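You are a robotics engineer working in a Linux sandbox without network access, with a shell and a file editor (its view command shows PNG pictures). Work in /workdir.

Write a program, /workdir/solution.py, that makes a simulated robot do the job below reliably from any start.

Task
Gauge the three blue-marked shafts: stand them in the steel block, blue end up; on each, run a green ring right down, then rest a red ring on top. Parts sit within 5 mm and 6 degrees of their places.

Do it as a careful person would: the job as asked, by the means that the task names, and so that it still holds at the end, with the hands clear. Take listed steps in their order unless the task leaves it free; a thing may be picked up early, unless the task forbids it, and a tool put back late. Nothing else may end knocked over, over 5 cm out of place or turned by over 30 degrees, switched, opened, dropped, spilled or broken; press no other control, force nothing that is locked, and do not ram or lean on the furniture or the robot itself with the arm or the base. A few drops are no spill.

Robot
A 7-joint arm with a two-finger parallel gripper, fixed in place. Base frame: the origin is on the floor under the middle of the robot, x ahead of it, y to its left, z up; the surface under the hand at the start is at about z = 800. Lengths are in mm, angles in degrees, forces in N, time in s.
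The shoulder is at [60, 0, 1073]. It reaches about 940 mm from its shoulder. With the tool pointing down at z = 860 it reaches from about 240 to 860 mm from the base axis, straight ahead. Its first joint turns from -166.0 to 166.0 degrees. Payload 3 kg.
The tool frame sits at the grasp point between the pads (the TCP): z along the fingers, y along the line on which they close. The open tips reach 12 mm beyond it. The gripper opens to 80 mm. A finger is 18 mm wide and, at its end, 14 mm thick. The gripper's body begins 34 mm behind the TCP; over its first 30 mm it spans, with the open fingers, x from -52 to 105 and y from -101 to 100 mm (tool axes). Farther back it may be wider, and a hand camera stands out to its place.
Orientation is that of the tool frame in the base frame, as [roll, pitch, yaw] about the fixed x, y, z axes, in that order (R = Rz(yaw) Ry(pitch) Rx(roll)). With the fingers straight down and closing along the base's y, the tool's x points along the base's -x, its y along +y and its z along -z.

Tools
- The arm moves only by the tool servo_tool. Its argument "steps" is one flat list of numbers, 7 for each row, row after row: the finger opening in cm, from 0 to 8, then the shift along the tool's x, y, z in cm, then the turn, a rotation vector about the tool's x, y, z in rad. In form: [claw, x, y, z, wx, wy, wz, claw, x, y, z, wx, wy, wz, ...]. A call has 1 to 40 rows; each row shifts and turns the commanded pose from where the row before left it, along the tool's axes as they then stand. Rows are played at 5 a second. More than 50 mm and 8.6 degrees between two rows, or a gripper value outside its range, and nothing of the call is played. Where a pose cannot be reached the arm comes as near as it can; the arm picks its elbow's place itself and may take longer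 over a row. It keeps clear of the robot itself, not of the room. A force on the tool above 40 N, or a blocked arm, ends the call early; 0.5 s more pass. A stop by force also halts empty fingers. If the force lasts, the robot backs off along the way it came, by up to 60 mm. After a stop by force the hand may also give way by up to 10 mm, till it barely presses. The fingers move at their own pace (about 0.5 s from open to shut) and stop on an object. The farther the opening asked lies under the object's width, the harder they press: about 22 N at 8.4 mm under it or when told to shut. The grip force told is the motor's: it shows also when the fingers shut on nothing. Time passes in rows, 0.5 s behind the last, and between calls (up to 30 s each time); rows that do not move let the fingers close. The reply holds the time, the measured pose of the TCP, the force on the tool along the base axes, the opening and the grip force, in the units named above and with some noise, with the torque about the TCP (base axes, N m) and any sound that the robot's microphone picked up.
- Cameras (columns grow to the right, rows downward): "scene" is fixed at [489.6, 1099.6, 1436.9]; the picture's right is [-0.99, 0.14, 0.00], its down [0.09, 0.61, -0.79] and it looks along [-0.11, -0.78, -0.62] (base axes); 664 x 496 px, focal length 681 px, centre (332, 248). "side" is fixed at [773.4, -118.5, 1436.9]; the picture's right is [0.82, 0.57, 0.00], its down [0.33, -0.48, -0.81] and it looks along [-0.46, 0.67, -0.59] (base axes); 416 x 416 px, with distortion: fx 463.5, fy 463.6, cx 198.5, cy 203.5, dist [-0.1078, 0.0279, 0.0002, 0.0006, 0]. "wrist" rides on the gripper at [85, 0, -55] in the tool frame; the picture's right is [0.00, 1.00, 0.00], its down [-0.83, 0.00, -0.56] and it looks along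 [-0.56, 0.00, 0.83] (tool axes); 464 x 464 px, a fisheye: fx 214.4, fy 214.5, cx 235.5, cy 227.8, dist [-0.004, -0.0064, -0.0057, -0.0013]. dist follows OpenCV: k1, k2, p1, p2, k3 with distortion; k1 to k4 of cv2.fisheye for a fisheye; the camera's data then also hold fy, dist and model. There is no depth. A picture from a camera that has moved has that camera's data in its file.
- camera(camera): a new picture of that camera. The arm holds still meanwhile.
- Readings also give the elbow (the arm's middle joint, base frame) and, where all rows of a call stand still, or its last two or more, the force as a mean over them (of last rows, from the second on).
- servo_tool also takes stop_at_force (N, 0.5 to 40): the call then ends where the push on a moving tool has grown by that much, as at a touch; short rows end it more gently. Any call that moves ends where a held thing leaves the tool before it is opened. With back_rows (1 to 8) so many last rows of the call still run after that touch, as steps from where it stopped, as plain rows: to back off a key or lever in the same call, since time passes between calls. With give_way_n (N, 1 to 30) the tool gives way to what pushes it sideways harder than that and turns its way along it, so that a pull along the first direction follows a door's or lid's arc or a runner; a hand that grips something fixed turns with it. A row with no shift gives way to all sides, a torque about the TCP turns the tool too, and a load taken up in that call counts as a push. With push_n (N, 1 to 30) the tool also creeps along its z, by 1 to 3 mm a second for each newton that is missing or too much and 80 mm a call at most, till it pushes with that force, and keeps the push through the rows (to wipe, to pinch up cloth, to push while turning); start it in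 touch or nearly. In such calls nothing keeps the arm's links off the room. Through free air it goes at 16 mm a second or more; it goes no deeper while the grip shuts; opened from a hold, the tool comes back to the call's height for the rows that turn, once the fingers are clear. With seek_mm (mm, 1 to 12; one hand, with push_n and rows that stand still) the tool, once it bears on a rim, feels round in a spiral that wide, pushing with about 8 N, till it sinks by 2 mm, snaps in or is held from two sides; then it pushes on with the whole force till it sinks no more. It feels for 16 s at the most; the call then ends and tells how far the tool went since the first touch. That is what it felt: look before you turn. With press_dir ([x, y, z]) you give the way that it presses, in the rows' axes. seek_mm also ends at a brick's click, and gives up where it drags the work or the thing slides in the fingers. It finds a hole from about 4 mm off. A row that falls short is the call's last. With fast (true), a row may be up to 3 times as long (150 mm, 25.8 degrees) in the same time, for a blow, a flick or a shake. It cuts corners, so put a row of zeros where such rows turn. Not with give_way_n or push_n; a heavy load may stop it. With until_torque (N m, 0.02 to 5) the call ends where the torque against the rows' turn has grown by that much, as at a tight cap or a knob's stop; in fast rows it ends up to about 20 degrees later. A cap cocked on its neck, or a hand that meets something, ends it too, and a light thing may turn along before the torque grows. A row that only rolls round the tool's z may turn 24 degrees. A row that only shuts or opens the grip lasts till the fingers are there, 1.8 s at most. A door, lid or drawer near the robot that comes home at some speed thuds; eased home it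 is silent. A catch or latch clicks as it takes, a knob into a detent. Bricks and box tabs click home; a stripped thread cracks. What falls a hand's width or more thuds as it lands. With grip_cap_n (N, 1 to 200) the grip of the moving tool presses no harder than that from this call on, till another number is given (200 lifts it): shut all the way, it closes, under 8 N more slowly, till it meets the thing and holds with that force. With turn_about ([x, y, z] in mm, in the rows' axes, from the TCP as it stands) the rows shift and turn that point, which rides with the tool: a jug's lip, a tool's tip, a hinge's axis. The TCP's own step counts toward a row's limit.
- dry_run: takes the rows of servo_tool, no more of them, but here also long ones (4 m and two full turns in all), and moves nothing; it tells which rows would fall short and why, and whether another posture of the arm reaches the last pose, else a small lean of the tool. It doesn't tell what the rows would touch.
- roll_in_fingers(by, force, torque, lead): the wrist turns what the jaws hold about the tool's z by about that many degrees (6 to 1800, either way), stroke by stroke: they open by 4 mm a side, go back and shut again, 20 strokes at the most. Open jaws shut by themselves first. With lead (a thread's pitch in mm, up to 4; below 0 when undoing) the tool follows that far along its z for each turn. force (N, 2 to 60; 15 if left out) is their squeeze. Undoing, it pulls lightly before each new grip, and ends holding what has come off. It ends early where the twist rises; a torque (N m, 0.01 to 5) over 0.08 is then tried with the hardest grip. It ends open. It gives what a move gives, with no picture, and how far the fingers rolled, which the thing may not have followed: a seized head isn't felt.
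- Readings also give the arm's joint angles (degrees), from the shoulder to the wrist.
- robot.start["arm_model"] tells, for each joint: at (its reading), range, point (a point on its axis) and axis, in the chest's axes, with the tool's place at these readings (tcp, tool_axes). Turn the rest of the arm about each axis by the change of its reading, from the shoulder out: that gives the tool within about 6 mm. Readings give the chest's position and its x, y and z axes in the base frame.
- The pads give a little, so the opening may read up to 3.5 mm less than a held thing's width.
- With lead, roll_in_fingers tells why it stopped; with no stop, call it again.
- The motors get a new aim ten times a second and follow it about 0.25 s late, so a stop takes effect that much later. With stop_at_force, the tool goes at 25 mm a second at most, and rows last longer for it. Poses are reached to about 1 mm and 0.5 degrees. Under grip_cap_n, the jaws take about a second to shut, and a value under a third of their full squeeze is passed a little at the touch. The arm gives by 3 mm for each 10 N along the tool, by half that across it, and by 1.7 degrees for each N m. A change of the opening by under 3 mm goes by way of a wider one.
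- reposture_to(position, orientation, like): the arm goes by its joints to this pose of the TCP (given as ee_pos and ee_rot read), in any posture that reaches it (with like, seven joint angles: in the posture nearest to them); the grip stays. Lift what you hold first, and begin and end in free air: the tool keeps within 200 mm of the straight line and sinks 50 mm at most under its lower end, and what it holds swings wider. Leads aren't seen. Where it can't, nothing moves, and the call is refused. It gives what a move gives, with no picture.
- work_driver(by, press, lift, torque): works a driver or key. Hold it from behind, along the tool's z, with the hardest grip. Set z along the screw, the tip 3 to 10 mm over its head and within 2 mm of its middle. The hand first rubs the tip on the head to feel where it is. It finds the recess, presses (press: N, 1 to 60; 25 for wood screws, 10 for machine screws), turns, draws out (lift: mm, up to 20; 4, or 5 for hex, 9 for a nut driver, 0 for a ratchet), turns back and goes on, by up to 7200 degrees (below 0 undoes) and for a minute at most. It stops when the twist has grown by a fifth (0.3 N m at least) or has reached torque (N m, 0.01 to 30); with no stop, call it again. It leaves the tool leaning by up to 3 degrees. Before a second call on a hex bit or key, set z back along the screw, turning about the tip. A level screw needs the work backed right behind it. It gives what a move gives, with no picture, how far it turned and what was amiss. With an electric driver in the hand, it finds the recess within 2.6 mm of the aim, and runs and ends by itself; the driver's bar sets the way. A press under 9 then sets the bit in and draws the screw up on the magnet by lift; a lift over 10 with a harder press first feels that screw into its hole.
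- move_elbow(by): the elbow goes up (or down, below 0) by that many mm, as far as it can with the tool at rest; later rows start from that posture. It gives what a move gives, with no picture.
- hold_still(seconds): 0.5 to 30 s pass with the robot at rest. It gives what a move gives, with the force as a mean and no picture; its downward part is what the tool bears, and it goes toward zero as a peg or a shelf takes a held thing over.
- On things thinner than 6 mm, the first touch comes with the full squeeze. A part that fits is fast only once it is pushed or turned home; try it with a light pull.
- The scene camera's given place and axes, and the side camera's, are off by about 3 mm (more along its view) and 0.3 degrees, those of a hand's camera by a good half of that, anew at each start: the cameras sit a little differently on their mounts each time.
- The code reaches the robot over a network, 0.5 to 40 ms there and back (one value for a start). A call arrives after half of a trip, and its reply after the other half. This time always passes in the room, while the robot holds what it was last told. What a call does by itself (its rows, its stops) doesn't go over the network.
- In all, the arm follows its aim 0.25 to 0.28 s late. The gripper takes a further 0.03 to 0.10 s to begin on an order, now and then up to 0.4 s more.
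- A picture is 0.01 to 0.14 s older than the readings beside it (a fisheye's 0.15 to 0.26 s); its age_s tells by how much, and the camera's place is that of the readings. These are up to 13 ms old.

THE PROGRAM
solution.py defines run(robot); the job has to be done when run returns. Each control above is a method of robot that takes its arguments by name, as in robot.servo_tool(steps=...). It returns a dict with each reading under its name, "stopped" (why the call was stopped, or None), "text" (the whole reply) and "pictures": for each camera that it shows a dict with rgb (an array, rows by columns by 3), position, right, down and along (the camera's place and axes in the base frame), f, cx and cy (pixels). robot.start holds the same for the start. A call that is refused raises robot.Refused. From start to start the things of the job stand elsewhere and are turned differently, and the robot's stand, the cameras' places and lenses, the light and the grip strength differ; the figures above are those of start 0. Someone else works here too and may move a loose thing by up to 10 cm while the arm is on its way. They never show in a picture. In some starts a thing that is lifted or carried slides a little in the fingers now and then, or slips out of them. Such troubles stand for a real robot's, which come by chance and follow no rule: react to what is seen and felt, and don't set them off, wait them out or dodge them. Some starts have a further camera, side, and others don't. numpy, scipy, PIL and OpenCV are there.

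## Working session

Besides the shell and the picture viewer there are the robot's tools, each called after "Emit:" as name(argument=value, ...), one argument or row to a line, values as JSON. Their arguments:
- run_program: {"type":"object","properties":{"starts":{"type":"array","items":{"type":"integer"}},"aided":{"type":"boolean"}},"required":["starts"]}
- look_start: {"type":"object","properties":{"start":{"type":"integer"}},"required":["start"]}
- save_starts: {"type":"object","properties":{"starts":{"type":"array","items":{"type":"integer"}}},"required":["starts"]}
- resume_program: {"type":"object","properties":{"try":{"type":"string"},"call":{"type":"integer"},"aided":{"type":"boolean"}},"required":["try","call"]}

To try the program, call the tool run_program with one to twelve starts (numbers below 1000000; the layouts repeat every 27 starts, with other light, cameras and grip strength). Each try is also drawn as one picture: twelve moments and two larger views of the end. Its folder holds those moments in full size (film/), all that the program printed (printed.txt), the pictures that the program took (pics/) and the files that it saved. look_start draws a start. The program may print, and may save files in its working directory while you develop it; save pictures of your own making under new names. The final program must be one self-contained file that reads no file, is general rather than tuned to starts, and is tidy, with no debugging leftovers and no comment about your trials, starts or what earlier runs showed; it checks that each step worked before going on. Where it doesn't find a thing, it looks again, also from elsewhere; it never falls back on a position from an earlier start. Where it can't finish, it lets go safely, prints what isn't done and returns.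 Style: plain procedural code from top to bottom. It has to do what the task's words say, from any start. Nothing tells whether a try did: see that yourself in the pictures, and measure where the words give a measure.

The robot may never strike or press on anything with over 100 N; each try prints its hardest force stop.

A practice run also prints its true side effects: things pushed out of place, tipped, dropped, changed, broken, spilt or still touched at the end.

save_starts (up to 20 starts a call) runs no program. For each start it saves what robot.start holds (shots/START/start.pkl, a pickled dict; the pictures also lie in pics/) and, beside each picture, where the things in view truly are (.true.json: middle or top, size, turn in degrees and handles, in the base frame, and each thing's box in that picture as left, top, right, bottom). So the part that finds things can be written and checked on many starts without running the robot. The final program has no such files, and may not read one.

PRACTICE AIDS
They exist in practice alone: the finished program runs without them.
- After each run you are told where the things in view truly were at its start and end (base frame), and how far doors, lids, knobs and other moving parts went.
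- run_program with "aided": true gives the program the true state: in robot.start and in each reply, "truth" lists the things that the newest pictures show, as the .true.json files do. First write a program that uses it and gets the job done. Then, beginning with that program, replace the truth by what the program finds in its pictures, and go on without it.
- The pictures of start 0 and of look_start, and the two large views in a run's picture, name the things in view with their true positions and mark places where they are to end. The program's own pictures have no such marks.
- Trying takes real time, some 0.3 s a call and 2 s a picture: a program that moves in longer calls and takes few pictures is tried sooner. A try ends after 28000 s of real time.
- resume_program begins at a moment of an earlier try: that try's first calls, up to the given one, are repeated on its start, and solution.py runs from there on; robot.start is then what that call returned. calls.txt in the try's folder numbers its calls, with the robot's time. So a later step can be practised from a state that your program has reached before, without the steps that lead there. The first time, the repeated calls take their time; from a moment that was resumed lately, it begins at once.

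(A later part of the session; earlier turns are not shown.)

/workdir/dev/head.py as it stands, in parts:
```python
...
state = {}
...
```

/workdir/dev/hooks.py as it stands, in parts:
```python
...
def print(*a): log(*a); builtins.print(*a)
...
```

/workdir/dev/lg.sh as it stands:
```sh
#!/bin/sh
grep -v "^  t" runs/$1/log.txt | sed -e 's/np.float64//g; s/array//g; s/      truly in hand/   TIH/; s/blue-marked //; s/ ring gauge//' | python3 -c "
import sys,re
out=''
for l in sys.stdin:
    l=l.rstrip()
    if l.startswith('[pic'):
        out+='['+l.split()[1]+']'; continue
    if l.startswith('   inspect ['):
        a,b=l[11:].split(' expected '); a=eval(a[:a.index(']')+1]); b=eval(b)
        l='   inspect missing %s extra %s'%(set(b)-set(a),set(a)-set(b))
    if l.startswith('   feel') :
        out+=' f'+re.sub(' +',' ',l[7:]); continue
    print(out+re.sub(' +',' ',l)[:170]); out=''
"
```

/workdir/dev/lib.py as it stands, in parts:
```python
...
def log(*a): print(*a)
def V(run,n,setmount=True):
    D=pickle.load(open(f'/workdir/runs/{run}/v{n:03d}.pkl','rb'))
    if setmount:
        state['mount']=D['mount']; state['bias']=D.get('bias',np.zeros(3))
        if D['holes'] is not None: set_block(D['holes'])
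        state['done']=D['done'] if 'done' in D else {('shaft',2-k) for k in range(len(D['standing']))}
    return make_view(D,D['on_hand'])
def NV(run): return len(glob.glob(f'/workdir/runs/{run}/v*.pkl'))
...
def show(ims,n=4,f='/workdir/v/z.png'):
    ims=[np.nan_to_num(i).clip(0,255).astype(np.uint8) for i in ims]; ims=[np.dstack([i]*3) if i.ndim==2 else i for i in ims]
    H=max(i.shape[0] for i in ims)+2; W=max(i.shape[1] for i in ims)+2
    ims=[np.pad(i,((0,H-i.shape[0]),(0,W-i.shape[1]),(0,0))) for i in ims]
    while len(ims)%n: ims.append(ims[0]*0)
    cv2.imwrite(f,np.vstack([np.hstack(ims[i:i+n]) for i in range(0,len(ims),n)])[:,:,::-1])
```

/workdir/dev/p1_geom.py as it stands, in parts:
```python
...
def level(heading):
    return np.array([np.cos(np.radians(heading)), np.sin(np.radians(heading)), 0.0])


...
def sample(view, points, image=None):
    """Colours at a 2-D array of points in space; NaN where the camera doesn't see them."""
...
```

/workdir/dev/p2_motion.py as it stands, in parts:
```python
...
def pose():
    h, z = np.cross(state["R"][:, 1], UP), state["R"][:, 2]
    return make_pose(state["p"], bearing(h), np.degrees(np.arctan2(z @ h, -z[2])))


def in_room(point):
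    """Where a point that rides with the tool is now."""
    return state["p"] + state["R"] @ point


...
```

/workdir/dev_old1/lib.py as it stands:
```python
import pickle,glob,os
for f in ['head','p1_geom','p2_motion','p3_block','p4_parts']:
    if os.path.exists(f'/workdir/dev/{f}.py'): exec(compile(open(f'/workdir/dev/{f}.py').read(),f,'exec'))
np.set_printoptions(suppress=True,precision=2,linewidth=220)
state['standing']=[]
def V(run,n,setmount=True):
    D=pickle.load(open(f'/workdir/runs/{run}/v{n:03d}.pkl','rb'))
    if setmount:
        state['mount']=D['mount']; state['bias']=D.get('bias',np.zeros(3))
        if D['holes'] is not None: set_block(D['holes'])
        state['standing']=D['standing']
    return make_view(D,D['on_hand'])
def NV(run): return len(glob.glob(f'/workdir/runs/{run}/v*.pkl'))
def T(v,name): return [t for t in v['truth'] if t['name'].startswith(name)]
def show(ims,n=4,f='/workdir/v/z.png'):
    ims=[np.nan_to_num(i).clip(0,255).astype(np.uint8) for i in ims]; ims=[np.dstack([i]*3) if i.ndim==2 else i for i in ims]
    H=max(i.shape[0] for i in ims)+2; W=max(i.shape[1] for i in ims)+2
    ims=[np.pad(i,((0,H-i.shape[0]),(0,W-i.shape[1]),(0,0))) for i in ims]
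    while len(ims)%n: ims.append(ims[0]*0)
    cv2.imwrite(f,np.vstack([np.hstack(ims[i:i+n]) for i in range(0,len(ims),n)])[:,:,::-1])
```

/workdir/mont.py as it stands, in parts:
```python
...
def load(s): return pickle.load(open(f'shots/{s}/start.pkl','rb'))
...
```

Emit:
run_program(
  starts=[51,2,44],
  aided=true,
)

```text
start 51: the program ran to its end; ended at 943 s after 446 calls; force stops 0; side effects: green ring is still touched; picture: runs/029_start51/film.png
truly, at the start (base frame, mm): blue-marked shaft middle [487.0, 466.0, 821.0], turned -46.0 degrees; blue-marked shaft middle [517.0, 493.0, 821.0], turned -46.0 degrees; blue-marked shaft middle [548.0, 519.0, 821.0], turned -46.0 degrees; green ring gauge middle [422.0, 670.0, 805.0], turned -125.0 degrees; green ring gauge middle [337.0, 676.0, 805.0], turned 64.0 degrees; green ring gauge middle [352.0, 592.0, 805.0], turned -89.0 degrees; red ring gauge middle [762.0, 361.0, 805.0], turned -151.0 degrees; red ring gauge middle [719.0, 511.0, 805.0], turned 20.0 degrees; red ring gauge middle [573.0, 384.0, 805.0], turned 169.0 degrees; top tool cabinet drawer middle [395.0, -254.0, 841.0], slid to 0.0 (shut 0.0, open 375.0)
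truly, at the end (base frame, mm): blue-marked shaft middle [625.0, 574.0, 933.0], turned 119.0 degrees; blue-marked shaft middle [586.0, 614.0, 933.0], turned -103.0 degrees; blue-marked shaft middle [546.0, 654.0, 933.0], turned -147.0 degrees; green ring gauge middle [585.0, 615.0, 1051.0], turned -112.0 degrees; green ring gauge middle [337.0, 676.0, 805.0], turned 64.0 degrees; green ring gauge middle [352.0, 592.0, 805.0], turned -89.0 degrees; red ring gauge middle [762.0, 361.0, 805.0], turned -151.0 degrees; red ring gauge middle [719.0, 511.0, 805.0], turned 20.0 degrees; red ring gauge middle [573.0, 384.0, 805.0], turned 169.0 degrees; gauge block middle [585.0, 614.0, 819.0], turned -45.0 degrees; long shaft rest middle [516.0, 491.0, 811.0], turned -46.0 degrees; reject crate middle [643.0, 799.0, 837.0], turned -45.0 degrees; idle roller middle [835.0, 538.0, 850.0], turned to 0.0 degrees (shut 0.0, open 360.0); power key of the roller stand middle [815.0, 518.0, 821.0], slid to -0.0 (shut 0.0, open 2.0); driven roller middle [855.0, 558.0, 850.0], turned to 0.0 degrees (shut 0.0, open 360.0); notched comb middle [355.0, 812.0, 811.0], turned -45.0 degrees
truly, parts that move: top tool cabinet drawer slides from 0 (shut) to 375 (open) mm: 0 at the start, 0 to 0 on the way, 0 at the end; power key of the roller stand slides from 0 (shut) to 2 (open) mm: -0 at the start, -0 to -0 on the way, -0 at the end; idle roller turns from 0 (shut) to 360 (open) degrees: 0 at the start, 0 to 0 on the way, 0 at the end; right bench drawer slides from 0 (shut) to 340 (open) mm: 0 at the start, 0 to 0 on the way, 0 at the end; driven roller turns from 0 (shut) to 360 (open) degrees: 0 at the start, 0 to 0 on the way, 0 at the end
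Not done: green ring at the right hole
Not done: green ring at the middle hole
Not done: green ring at the left hole
Not done: red ring at the right hole
Not done: red ring at the middle hole
Not done: red ring at the left hole

start 2: the program ran to its end; ended at 898 s after 435 calls; force stops 0; side effects: green ring is still touched; picture: runs/029_start2/film.png
truly, at the start (base frame, mm): blue-marked shaft middle [376.0, 444.0, 821.0], turned -41.0 degrees; blue-marked shaft middle [404.0, 473.0, 821.0], turned -41.0 degrees; blue-marked shaft middle [431.0, 502.0, 821.0], turned -41.0 degrees; green ring gauge middle [325.0, 682.0, 805.0], turned -108.0 degrees; green ring gauge middle [297.0, 593.0, 805.0], turned -133.0 degrees; green ring gauge middle [398.0, 633.0, 805.0], turned -65.0 degrees; red ring gauge middle [611.0, 335.0, 805.0], turned -84.0 degrees; red ring gauge middle [645.0, 384.0, 805.0], turned 115.0 degrees; red ring gauge middle [639.0, 263.0, 805.0], turned -123.0 degrees; long shaft rest middle [404.0, 473.0, 811.0], turned -41.0 degrees; gauge block middle [515.0, 543.0, 819.0], turned -45.0 degrees
truly, at the end (base frame, mm): blue-marked shaft middle [554.0, 503.0, 933.0], turned -42.0 degrees; blue-marked shaft middle [515.0, 543.0, 933.0], turned -164.0 degrees; blue-marked shaft middle [475.0, 583.0, 933.0], turned -133.0 degrees; green ring gauge middle [325.0, 682.0, 805.0], turned -108.0 degrees; green ring gauge middle [297.0, 593.0, 805.0], turned -133.0 degrees; green ring gauge middle [514.0, 544.0, 1051.0], turned -30.0 degrees; red ring gauge middle [611.0, 335.0, 805.0], turned -84.0 degrees; red ring gauge middle [645.0, 384.0, 805.0], turned 115.0 degrees; red ring gauge middle [639.0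, 263.0, 805.0], turned -123.0 degrees; gauge block middle [515.0, 543.0, 819.0], turned -45.0 degrees; long shaft rest middle [405.0, 474.0, 811.0], turned -41.0 degrees; reject crate middle [572.0, 729.0, 837.0], turned -45.0 degrees; idle roller middle [765.0, 468.0, 850.0], turned to 0.0 degrees (shut 0.0, open 360.0); power key of the roller stand middle [744.0, 447.0, 821.0], slid to -0.0 (shut 0.0, open 2.0); driven roller middle [784.0, 487.0, 850.0], turned to 0.0 degrees (shut 0.0, open 360.0); notched comb middle [284.0, 741.0, 811.0], turned -45.0 degrees
truly, parts that move: idle roller turns from 0 (shut) to 360 (open) degrees: 0 at the start, 0 to 0 on the way, 0 at the end; power key of the roller stand slides from 0 (shut) to 2 (open) mm: -0 at the start, -0 to -0 on the way, -0 at the end; right bench drawer slides from 0 (shut) to 340 (open) mm: 0 at the start, 0 to 0 on the way, 0 at the end; driven roller turns from 0 (shut) to 360 (open) degrees: 0 at the start, 0 to 0 on the way, 0 at the end; digital scale tare button slides from 0 (shut) to 2 (open) mm: -0 at the start, -0 to -0 on the way, -0 at the end
Not done: green ring at the right hole
Not done: green ring at the middle hole
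Not done: green ring at the left hole
Not done: red ring at the right hole
Not done: red ring at the middle hole
Not done: red ring at the left hole

start 44: the program ran to its end; ended at 942 s after 457 calls; force stops 0; side effects: green ring is still touched; picture: runs/029_start44/film.png
truly, at the start (base frame, mm): blue-marked shaft middle [518.0, -58.0, 821.0], turned -86.0 degrees; blue-marked shaft middle [558.0, -57.0, 821.0], turned -86.0 degrees; blue-marked shaft middle [598.0, -56.0, 821.0], turned -86.0 degrees; green ring gauge middle [692.0, 93.0, 805.0], turned 177.0 degrees; green ring gauge middle [616.0, 129.0, 805.0], turned 132.0 degrees; green ring gauge middle [676.0, 182.0, 805.0], turned 72.0 degrees; red ring gauge middle [714.0, -229.0, 805.0], turned 167.0 degrees; red ring gauge middle [657.0, -270.0, 805.0], turned 12.0 degrees; red ring gauge middle [589.0, -310.0, 805.0], turned -136.0 degrees
truly, at the end (base frame, mm): blue-marked shaft middle [698.0, -136.0, 933.0], turned 161.0 degrees; blue-marked shaft middle [698.0, -80.0, 933.0], turned 116.0 degrees; blue-marked shaft middle [698.0, -24.0, 933.0], turned 49.0 degrees; green ring gauge middle [698.0, -79.0, 1051.0], turned -165.0 degrees; green ring gauge middle [616.0, 129.0, 805.0], turned 132.0 degrees; green ring gauge middle [676.0, 182.0, 805.0], turned 72.0 degrees; red ring gauge middle [714.0, -229.0, 805.0], turned 167.0 degrees; red ring gauge middle [657.0, -270.0, 805.0], turned 12.0 degrees; red ring gauge middle [589.0, -310.0, 805.0], turned -136.0 degrees; gauge block middle [698.0, -80.0, 819.0], turned -90.0 degrees; long shaft rest middle [559.0, -57.0, 811.0], turned -86.0 degrees; reject crate middle [870.0, 10.0, 837.0],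 turned -90.0 degrees; idle roller middle [822.0, -310.0, 850.0], turned to 0.0 degrees (shut 0.0, open 360.0); power key of the roller stand middle [792.0, -310.0, 821.0], slid to -0.0 (shut 0.0, open 2.0); driven roller middle [848.0, -310.0, 850.0], turned to 0.0 degrees (shut 0.0, open 360.0); notched comb middle [675.0, 223.0, 811.0], turned -90.0 degrees
truly, parts that move: idle roller turns from 0 (shut) to 360 (open) degrees: 0 at the start, 0 to 0 on the way, 0 at the end; power key of the roller stand slides from 0 (shut) to 2 (open) mm: -0 at the start, -0 to -0 on the way, -0 at the end; driven roller turns from 0 (shut) to 360 (open) degrees: 0 at the start, 0 to 0 on the way, 0 at the end; right bench drawer slides from 0 (shut) to 340 (open) mm: 0 at the start, 0 to 0 on the way, 0 at the end
Not done: green ring at the right hole
Not done: green ring at the middle hole
Not done: green ring at the left hole
Not done: red ring at the right hole
Not done: red ring at the middle hole
Not done: red ring at the left hole
```

```bash
cd /workdir; for s in 51 2 44; do dev/lg.sh 029_start$s | grep -v "HOP\|TIH\|inspect\|\] shaft" | cut -c1-420; echo; done; cat > /tmp/h.py <<'E'
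import pickle,numpy as np,sys,os
np.set_printoptions(precision=1,suppress=True)
for run in sys.argv[1:]:
    if not os.path.exists(f'runs/{run}/hops.pkl'): continue
    o=pickle.load(open(f'runs/{run}/hops.pkl','rb'))
    for d in (0,3):
        oo=[r for r in o if r[0]==d]
        ok=np.array([r[2][0]<-3 for r in oo]); P=np.array([r[1][:2] for r in oo]); c=P[ok].mean(0) if ok.any() else P.mean(0); print('\n',run,d,ok.mean(),c)
        for k,i in enumerate(np.argsort(np.linalg.norm(P-c,axis=1))): print(round(np.linalg.norm(P[i]-c),1),'OK' if ok[i] else np.round(oo[i][2],1), end=' | ')
E
python3 /tmp/h.py 029_start51 029_start2 029_start44
```

```text
 tip 962.6 [ 0.6 -0. 0.66] 0.44804665 [-0.12 -0. ]
 TIP model [102.33 -0. 72.26] seen [101.52 -0. 72.28] diff (ahead, side, up) [ 0.48 -0. 0.66]
 f [ 0.47 1.79 838. ] f [ -0.21 -1.03 838. ] f [ 0.27 0.79 836.9 ] f [ 0.25 -0.62 838. ] f [ -0.73 0.16 838. ] f [ 0.64 0.45 816.2 ] depth [ 0.05 0.6 -29.89]
 SEATED [ 0.6 -0.11 -29.89] [-0.4 0.1 4.1]
 tip 962.2 [0.2 0.8 0.86] 0.33712158 [-0.01 -0.19]
 TIP model [103.86 -0. 69.65] seen [103.05 0.61 69.32] diff (ahead, side, up) [0.18 0.61 0.86]
 f [ 0.82 0.38 838. ] f [ -0.4 -0.43 838. ] f [ -0.28 0.38 816.1 ] depth [ -0.14 0.3 -30. ]
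 SEATED [ 0.31 0.11 -30. ] [-0.3 -0.2 4.1]
 tip 961.3 [0. 0. 0.9] 0.26872644 [ 0.27 -0.22]
 TIP model [101.21 -0. 72.03] seen [100.32 -0.22 71.75] diff (ahead, side, up) [ 0.27 -0.22 0.9 ]
 f [ 0.06 -1.69 838.1 ] f [ -0.36 1.02 838.2 ] f [ 0.76 0.51 816.3 ] depth [ 0.16 0.41 -29.8 ]
 SEATED [ 0.39 -0.2 -29.8 ] [-0.4 -0.8 4.3]
[28][29] ring [421.6 669.65 810.04] 0.2507754945528146
 ring grasp [418.68 668.05 815.98 27.79 27. ] 1.32
Not done: green ring at the right hole
Not done: green ring at the middle hole
Not done: green ring at the left hole
Not done: red ring at the right hole
Not done: red ring at the middle hole
Not done: red ring at the left hole

 tip 963.4 [-0.4 -0. 0.92] 0.5410979 [ 0.56 -0.21]
 TIP model [104.51 -0. 70.96] seen [103.66 -0.21 70.57] diff (ahead, side, up) [ 0.16 -0.21 0.92]
 f [ -0.48 -0.55 819.1 ] depth [ -0.55 -1.04 -30.1 ]
 SEATED [ -0.98 0.64 -30.1 ] [0.6 0.2 0.5]
 tip 962.1 [-0.2 -0.2 -0.21] 0.3151466 [0.44 0.08]
 TIP model [101.65 0. 70.86] seen [101.69 -0.12 71.17] diff (ahead, side, up) [ 0.24 -0.12 -0.21]
 f [ 0.59 -0.3 838.2 ] f [ -0.85 1.18 838.2 ] f [ 0.07 0.99 817.4 ] depth [ 0.41 0.36 -29.89]
 SEATED [ 0.32 -0.44 -29.89] [0. 0.6 5.1]
 tip 963.2 [-0.8 0. 0.43] 0.30005994 [0.71 0.11]
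 TIP model [104.2 0. 70.17] seen [103.9 0.12 69.86] diff (ahead, side, up) [-0.09 0.11 0.43]
 f [ -0.63 0.2 816.8 ] depth [ 0.43 0.01 -29.9 ]
 SEATED [ -0.03 -0.43 -29.9 ] [0.2 1.6 0.2]
[28][29] ring [398.57 631.99 808.49] 0.2580441394062709
 ring grasp [396.63 631.69 814.46 12.79 9. ] 0.72
Not done: green ring at the right hole
Not done: green ring at the middle hole
Not done: green ring at the left hole
Not done: red ring at the right hole
Not done: red ring at the middle hole
Not done: red ring at the left hole

 tip 961.9 [0.6 0.2 0.4] 0.52432907 [ 0.22 -0.24]
 TIP model [102.28 -0. 70.62] seen [101.5 -0.04 71.07] diff (ahead, side, up) [ 0.82 -0.04 0.4 ]
 f [ -0.2 -0.46 838.2 ] f [ -0.3 0.74 838.1 ] f [ 0.7 0.54 817.1 ] depth [ 0.8 0.54 -29.7 ]
 SEATED [ 0.93 -0.27 -29.7 ] [-0.9 -0.6 3.3]
 tip 961.8 [-0.2 0.2 0.97] 0.32130533 [0.21 0.05]
 TIP model [102.82 -0. 70.68] seen [102.02 0.25 70.15] diff (ahead, side, up) [0.01 0.25 0.97]
 f [ 0.57 -0.06 818.8 ] depth [ 0.57 0.14 -29.8 ]
 SEATED [ 0.47 -0.34 -29.8 ] [-0.1 -0.1 0.8]
 tip 962.1 [ 7. -0.2 0.14] 0.32492077 [0.38 0. ]
 TIP model [102.22 -0. 70.64] seen [98. -0.2 76.69] diff (ahead, side, up) [ 7.38 -0.2 0.14]
 f [ -0.16 -0.32 838. ] f [ 0.34 0.08 838. ] f [ -0.35 0.46 837.9 ] f [ 0.35 -0.44 838. ] f [ -0.45 -0.54 837.7 ] f [ -0.15 1.06 837.8 ] f [ 1.04 0.67 837.7 ] f [ -0.95 0.16 838. ] f [ 1.14 0.08 837.8 ] f [ 0.05 -1.64 838.1 ] f [ 0.25 -0.65 837.8 ] f [ 0.25 0.26 838. ] f [ 1.15 0.05 837.9 ] f [ -1.15 -1.14 837.8 ] SEATED [-1.61 0.14 -0.2 ] [ 0.7 -0.1 0.4]
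 tip 962.0 [-0.6 0.4 0.24] 0.3192034 [0.26 0.03]
 tip now [102.21 0.43 70.22]
 f [ 0.23 0.53 817. ] depth [ 0.08 0.57 -29.9 ]
 SEATED [ 0.49 0.31 -29.9 ] [-0.9 -0.2 0.7]
[29][30] ring [691.95 92.96 809.44] 0.06271602653494536
 ring grasp [688.81 94.26 815.39 -22.35 18. ] 0.96
Not done: green ring at the right hole
Not done: green ring at the middle hole
Not done: green ring at the left hole
Not done: red ring at the right hole
Not done: red ring at the middle hole
Not done: red ring at the left hole


 029_start51 0 0.32727272727272727 [ 0.3 -0.3]
0.3 OK | 0.3 OK | 0.3 OK | 0.3 [-0.5 -5.3] | 0.3 OK | 0.3 OK | 0.4 OK | 0.4 OK | 0.4 OK | 0.6 OK | 0.6 [0.4 0.5 0.5] | 0.6 [0.1 0.1 0. ] | 0.7 [-0.   0.2  0.1] | 0.7 [0.3 0.1 0. ] | 0.7 OK | 0.8 OK | 0.8 [0.3 0.3 0.2] | 0.9 [11.6  7.6  3.2] | 0.9 [0.3 0.3 0.1] | 0.9 [0.2 0.2 0.1] | 1.0 OK | 1.0 OK | 1.0 [0.2 0.3 0.2] | 1.1 [0.2 0.2 0.1] | 1.1 [-0.5 -4.5] | 1.2 OK | 1.2 [0.1 0.1 0. ] | 1.2 [0.2 0.2 0.1] | 1.2 [-0.8  0.4  0.2] | 1.3 [-0.  -0.  -0.6] | 1.4 [-0.1 -1.1 -5.1] | 1.4 [0.  0.  0.1] | 1.5 [0.3 0.3 0.2] | 1.5 [0.2 0.1 0. ] | 1.5 OK | 1.5 [ 0.  -0.5 -3.6] | 1.6 [0.4 0.4 0.1] | 1.6 OK | 1.7 [ 0.5  0.2 -0.8] | 1.7 [-0.   0.3  0.1] | 1.8 OK | 1.8 [0.1 0.1 0. ] | 1.8 [0.1 0.1 0. ] | 1.9 [8.1 3.9 0.3] | 1.9 [-0.1 -0.1  0.1] | 2.0 [0.3 0.3 0. ] | 2.0 OK | 2.2 [ 0.3  0.3 -0.1] | 2.2 [0.3 0.3 0.1] | 2.4 [-0.  -0.  -0.1] | 2.5 [7.7 2.6 0.3] | 2.5 [0.3 0.1 0. ] | 2.9 [-0.   0.1 -0.1] | 2.9 [0.1 0.1 0.1] | 3.2 [0.2 0.2 0.1] | 
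 029_start51 3 0.35 [0.4 0.1]
0.3 [-0.8 -3.8] | 0.3 OK | 0.6 [ 0.3 -5.7] | 0.8 [ 0.3 -4.9] | 0.9 OK | 0.9 [-0.3 -4.4] | 1.0 OK | 1.0 OK | 1.1 [-0.1  0.  -5.6] | 1.2 [0.4 0.2 0.2] | 1.2 [0.3 0.2 0.3] | 1.2 [0.1 0.1 0.3] | 1.3 OK | 1.5 OK | 1.6 [0.2 0.1 0.2] | 1.6 [0.2 0.1 0.1] | 1.8 OK | 2.0 [ 0.  0. -0.] | 2.6 [ 0.1  0.1 -5.4] | 3.1 [12.4 12.3 11.2] | 
 029_start2 0 0.4 [0.9 0.3]
0.2 OK | 0.3 [ 3.8 -1.5 -5.9] | 0.4 OK | 0.4 [4.6 4.6 4.5] | 0.5 [0.2 0.2 0.2] | 0.5 [ 4.1 -1.  -3.4] | 0.5 [6.1 5.4 1.3] | 0.5 OK | 0.5 OK | 0.6 [ 5.7  1.  -4.5] | 0.7 OK | 0.7 OK | 0.7 OK | 0.7 [6.6 6.6 6.5] | 0.8 OK | 0.8 OK | 0.8 [5.1 5.1 4.6] | 0.9 OK | 1.0 [4.9 4.1 0.4] | 1.1 [4.8 4.8 4.8] | 1.1 [6.5 6.5 6.3] | 1.1 OK | 1.2 [5.  5.  4.9] | 1.2 OK | 1.2 [4.4 4.4 4.5] | 1.2 [6.2 6.3 5.3] | 1.3 OK | 1.3 [ 4.9  4.3 -0.7] | 1.4 OK | 1.4 OK | 1.4 [6.5 6.5 6.4] | 1.5 [15.6 12.2  6.7] | 1.5 [6.3 6.3 6.4] | 1.5 [ 6.2  1.9 -3. ] | 1.5 [4.8 4.8 5. ] | 1.6 [6.3 6.4 6.4] | 1.6 OK | 1.6 OK | 1.6 [4.9 4.9 4.9] | 1.7 OK | 1.8 OK | 1.8 [4.5 4.5 4.3] | 1.9 [6.4 6.4 6.3] | 2.0 OK | 2.0 [4.7 4.6 4.4] | 2.2 OK | 2.3 [4.8 4.8 4.7] | 2.3 [6.2 6.2 6.2] | 2.3 [12.   7.   4.6] | 2.4 OK | 2.4 [4.9 4.9 4.8] | 2.5 [13.  12.8 13. ] | 2.7 [4.8 4.6 4.6] | 2.7 [16.3 12.8 12.5] | 2.7 [4.5 4.5 4.5] | 
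 029_start2 3 0.4 [-0.   0.6]
0.4 OK | 0.8 OK | 0.8 OK | 1.0 OK | 1.0 OK | 1.1 [4.6 4.6 4.6] | 1.2 [4.5 4.5 4.4] | 1.3 [4.6 4.8 4.6] | 1.3 [6.6 6.6 6.1] | 1.3 [4.5 4.5 4.4] | 1.3 OK | 1.5 [4.5 4.7 4.6] | 1.5 [4.6 4.6 4.6] | 1.5 OK | 1.6 [6.3 6.3 6.4] | 1.6 [4.6 4.6 3.7] | 1.7 [4.4 4.3 4.2] | 2.1 OK | 2.3 [6.5 6.5 6.4] | 2.5 [4.7 4.7 4.6] | 
 029_start44 0 0.38181818181818183 [-0.5 -0.2]
0.3 OK | 0.3 OK | 0.4 OK | 0.4 [-1.  -5.4] | 0.4 OK | 0.5 OK | 0.6 OK | 0.6 OK | 0.6 OK | 0.7 [-0.3 -1.  -5.4] | 0.7 OK | 0.7 [-0.4 -0.4 -5.9] | 0.7 OK | 0.7 OK | 0.7 OK | 0.8 [-0.8 -5.2] | 0.9 [5.7 5.7 5. ] | 0.9 OK | 0.9 [ 5.2  0.5 -4.2] | 0.9 [5.8 5.8 5.1] | 0.9 [5.7 5.7 5.7] | 1.0 OK | 1.0 OK | 1.0 OK | 1.0 [3.  3.3 3.4] | 1.0 [5.9 5.9 0.4] | 1.0 [5.8 5.7 5.7] | 1.1 [5.7 5.7 5.7] | 1.1 [-0.3 -0.2 -0.3] | 1.1 [ 5.5  1.1 -4.6] | 1.2 [5.8 5.8 5.8] | 1.2 [-0.1 -0.1 -0.2] | 1.2 [6.  5.5 0. ] | 1.2 [5.8 5.8 5.7] | 1.2 OK | 1.2 [5.8 5.8 5.7] | 1.2 [5.7 4.9 0.4] | 1.2 [-0.4 -1.  -5.5] | 1.3 [6. 6. 6.] | 1.3 [6.  6.  5.8] | 1.3 [5.6 5.6 5.6] | 1.4 OK | 1.4 [5.9 5.9 5. ] | 1.4 OK | 1.4 [5.9 5.9 5.8] | 1.5 [ 3.1  2.9 -2.4] | 1.5 OK | 1.5 OK | 1.6 [5.7 5.7 5. ] | 1.7 [-0.2 -0.3 -0.4] | 1.7 [3.4 3.4 3.3] | 1.7 [-0.1 -0.1 -0.1] | 1.8 [5.7 5.7 5.8] | 1.8 [13.7 13.6  8.7] | 2.0 [5.7 5.7 5.7] | 
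 029_start44 3 0.3 [-1.  -0.1]
0.2 OK | 0.7 OK | 0.8 OK | 1.0 [ 5.7  0.3 -4. ] | 1.0 OK | 1.0 [ 5.2  0.6 -4.7] | 1.1 OK | 1.1 [5.9 5.9 5.9] | 1.3 [5.8 5.8 5.7] | 1.3 [5.9 5.9 5.9] | 1.3 [6.1 6.1 6.1] | 1.3 OK | 1.7 [6. 6. 6.] | 1.9 [6. 6. 6.] | 2.0 [14.  13.4  9.1] | 2.0 [5.9 5.2 0.4] | 2.3 [5.8 5.8 5.8] | 2.5 [13.9 13.6  8.3] | 2.5 [13.9 13.9 13.9] | 2.7 [17.9 17.9 14. ] | 
```

```bash
cd /workdir; grep -h "find_tip\]" runs/029_start44/log.txt; cat > /tmp/a.py <<'E'
exec(open('/workdir/dev/lib.py').read())
ims=[]
for run in ['029_start44','029_start2','029_start51','028_start2','028_start51']:
    for n in range(NV(run)):
        v=V(run,n)
        if v['who']!='find_tip': continue
        im=cv2.resize(v['img'][40:90,215:260],None,fx=6,fy=6,interpolation=cv2.INTER_CUBIC); ims.append(im[::-1,::-1])
        state.update(p=v['p'],R=v['R']); tip=np.array([102.5,0,70.8])
        ahead, side = level(pose()[3]), level(pose()[3] + 90)
        places = in_room(tip) + np.reshape(np.arange(-10, 14, 0.2)[:, None, None] * ahead + np.arange(-2, 2.1, 0.2)[:, None] * side, (-1, 1, 3))
        spokes = np.array([level(pose()[3] + angle) for angle in range(110, 251, 10)])
        L={r:np.log(40 + sample(v, places + r * spokes).mean(-1).clip(0)) for r in (3,4.2,5.8,7)}
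        out=[]
        for sc in [(L[5.8]-L[4.2]).mean(1), (np.minimum(L[5.8],L[7])-np.maximum(L[4.2],L[3])).mean(1),np.median(np.minimum(L[5.8],L[7])-np.maximum(L[4.2],L[3]),1),(L[5.8]+L[7]-L[4.2]-L[3]).mean(1)/2]:
            k=np.nanargmax(sc); far=np.linalg.norm(places[:,0]-places[k,0],axis=1)>3.5
            out.append('%s %.2f/%.2f'%(((places[k,0]-in_room(tip))@np.c_[ahead,side]).round(1),sc[k],np.nanmax(sc[far])))
        print(run,n,out)
show(ims,6)
E
python3 /tmp/a.py
```

```text
[pic 12 wrist find_tip]
[pic 19 wrist find_tip]
[pic 26 wrist find_tip]
[pic 27 wrist find_tip]
029_start44 12 ['[3.4 0.2] 0.53/0.34', '[ 3.2 -0. ] 0.51/0.28', '[3.2 0.4] 0.56/0.23', '[3.4 0. ] 0.58/0.35']
029_start44 19 ['[2.2 0.2] 0.32/0.26', '[2.  0.2] 0.30/0.18', '[2. 0.] 0.30/0.17', '[2.  0.4] 0.36/0.23']
029_start44 26 ['[ 9.4 -0.2] 0.33/0.29', '[2.8 0. ] 0.26/0.22', '[2.8 0. ] 0.23/0.18', '[2.8 0.2] 0.30/0.29']
029_start44 27 ['[2.  0.4] 0.32/0.25', '[1.8 0.4] 0.30/0.15', '[1.8 0.4] 0.26/0.13', '[1.8 0.4] 0.33/0.23']
029_start2 12 ['[-0.2  0. ] 0.53/0.33', '[-0.4 -0. ] 0.48/0.23', '[-0.4  0.2] 0.52/0.11', '[-0.2  0. ] 0.55/0.30']
029_start2 19 ['[ 2.8 -0.2] 0.32/0.27', '[ 2.6 -0.4] 0.28/0.11', '[ 2.8 -0.4] 0.30/0.13', '[ 2.6 -0.2] 0.32/0.20']
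029_start2 26 ['[-0.8  0. ] 0.30/0.27', '[-1.2 -0. ] 0.25/0.11', '[-1.2 -0.2] 0.23/0.10', '[-1. -0.] 0.29/0.20']
029_start51 12 ['[4. 0.] 0.45/0.29', '[3.8 0. ] 0.43/0.22', '[ 3.4 -0.8] 0.49/0.17', '[3.8 0. ] 0.49/0.28']
029_start51 19 ['[1.  0.6] 0.34/0.26', '[0.8 0.6] 0.29/0.15', '[0.8 0.6] 0.24/0.12', '[1.  0.6] 0.34/0.21']
029_start51 26 ['[ 5. -0.] 0.27/0.23', '[ 4.8 -0. ] 0.24/0.14', '[ 4.8 -0. ] 0.19/0.10', '[ 5.  -0.2] 0.28/0.20']
028_start2 12 ['[ 1.4 -0.2] 0.56/0.34', '[ 1.4 -0.2] 0.51/0.22', '[ 1.4 -0.2] 0.57/0.13', '[ 1.4 -0.2] 0.57/0.31']
028_start2 13 ['[ 0.4 -0.4] 0.52/0.32', '[ 0.2 -0.4] 0.47/0.24', '[ 0.4 -0.2] 0.53/0.18', '[ 0.4 -0.4] 0.54/0.31']
028_start2 20 ['[ 2.4 -0. ] 0.31/0.27', '[2.2 0. ] 0.29/0.14', '[2.2 0. ] 0.31/0.12', '[2.2 0.2] 0.33/0.21']
028_start2 21 ['[0.6 0. ] 0.30/0.26', '[0.6 0. ] 0.27/0.16', '[ 0.4 -0.4] 0.29/0.12', '[0.6 0.2] 0.32/0.22']
028_start51 12 ['[ 3.8 -0.4] 0.40/0.27', '[ 3.6 -0.4] 0.38/0.22', '[ 3.6 -0.2] 0.42/0.20', '[ 3.8 -0.2] 0.45/0.28']
028_start51 13 ['[3.6 0.2] 0.43/0.28', '[3.6 0.2] 0.42/0.21', '[3.4 0.2] 0.49/0.15', '[3.6 0.4] 0.49/0.27']
```

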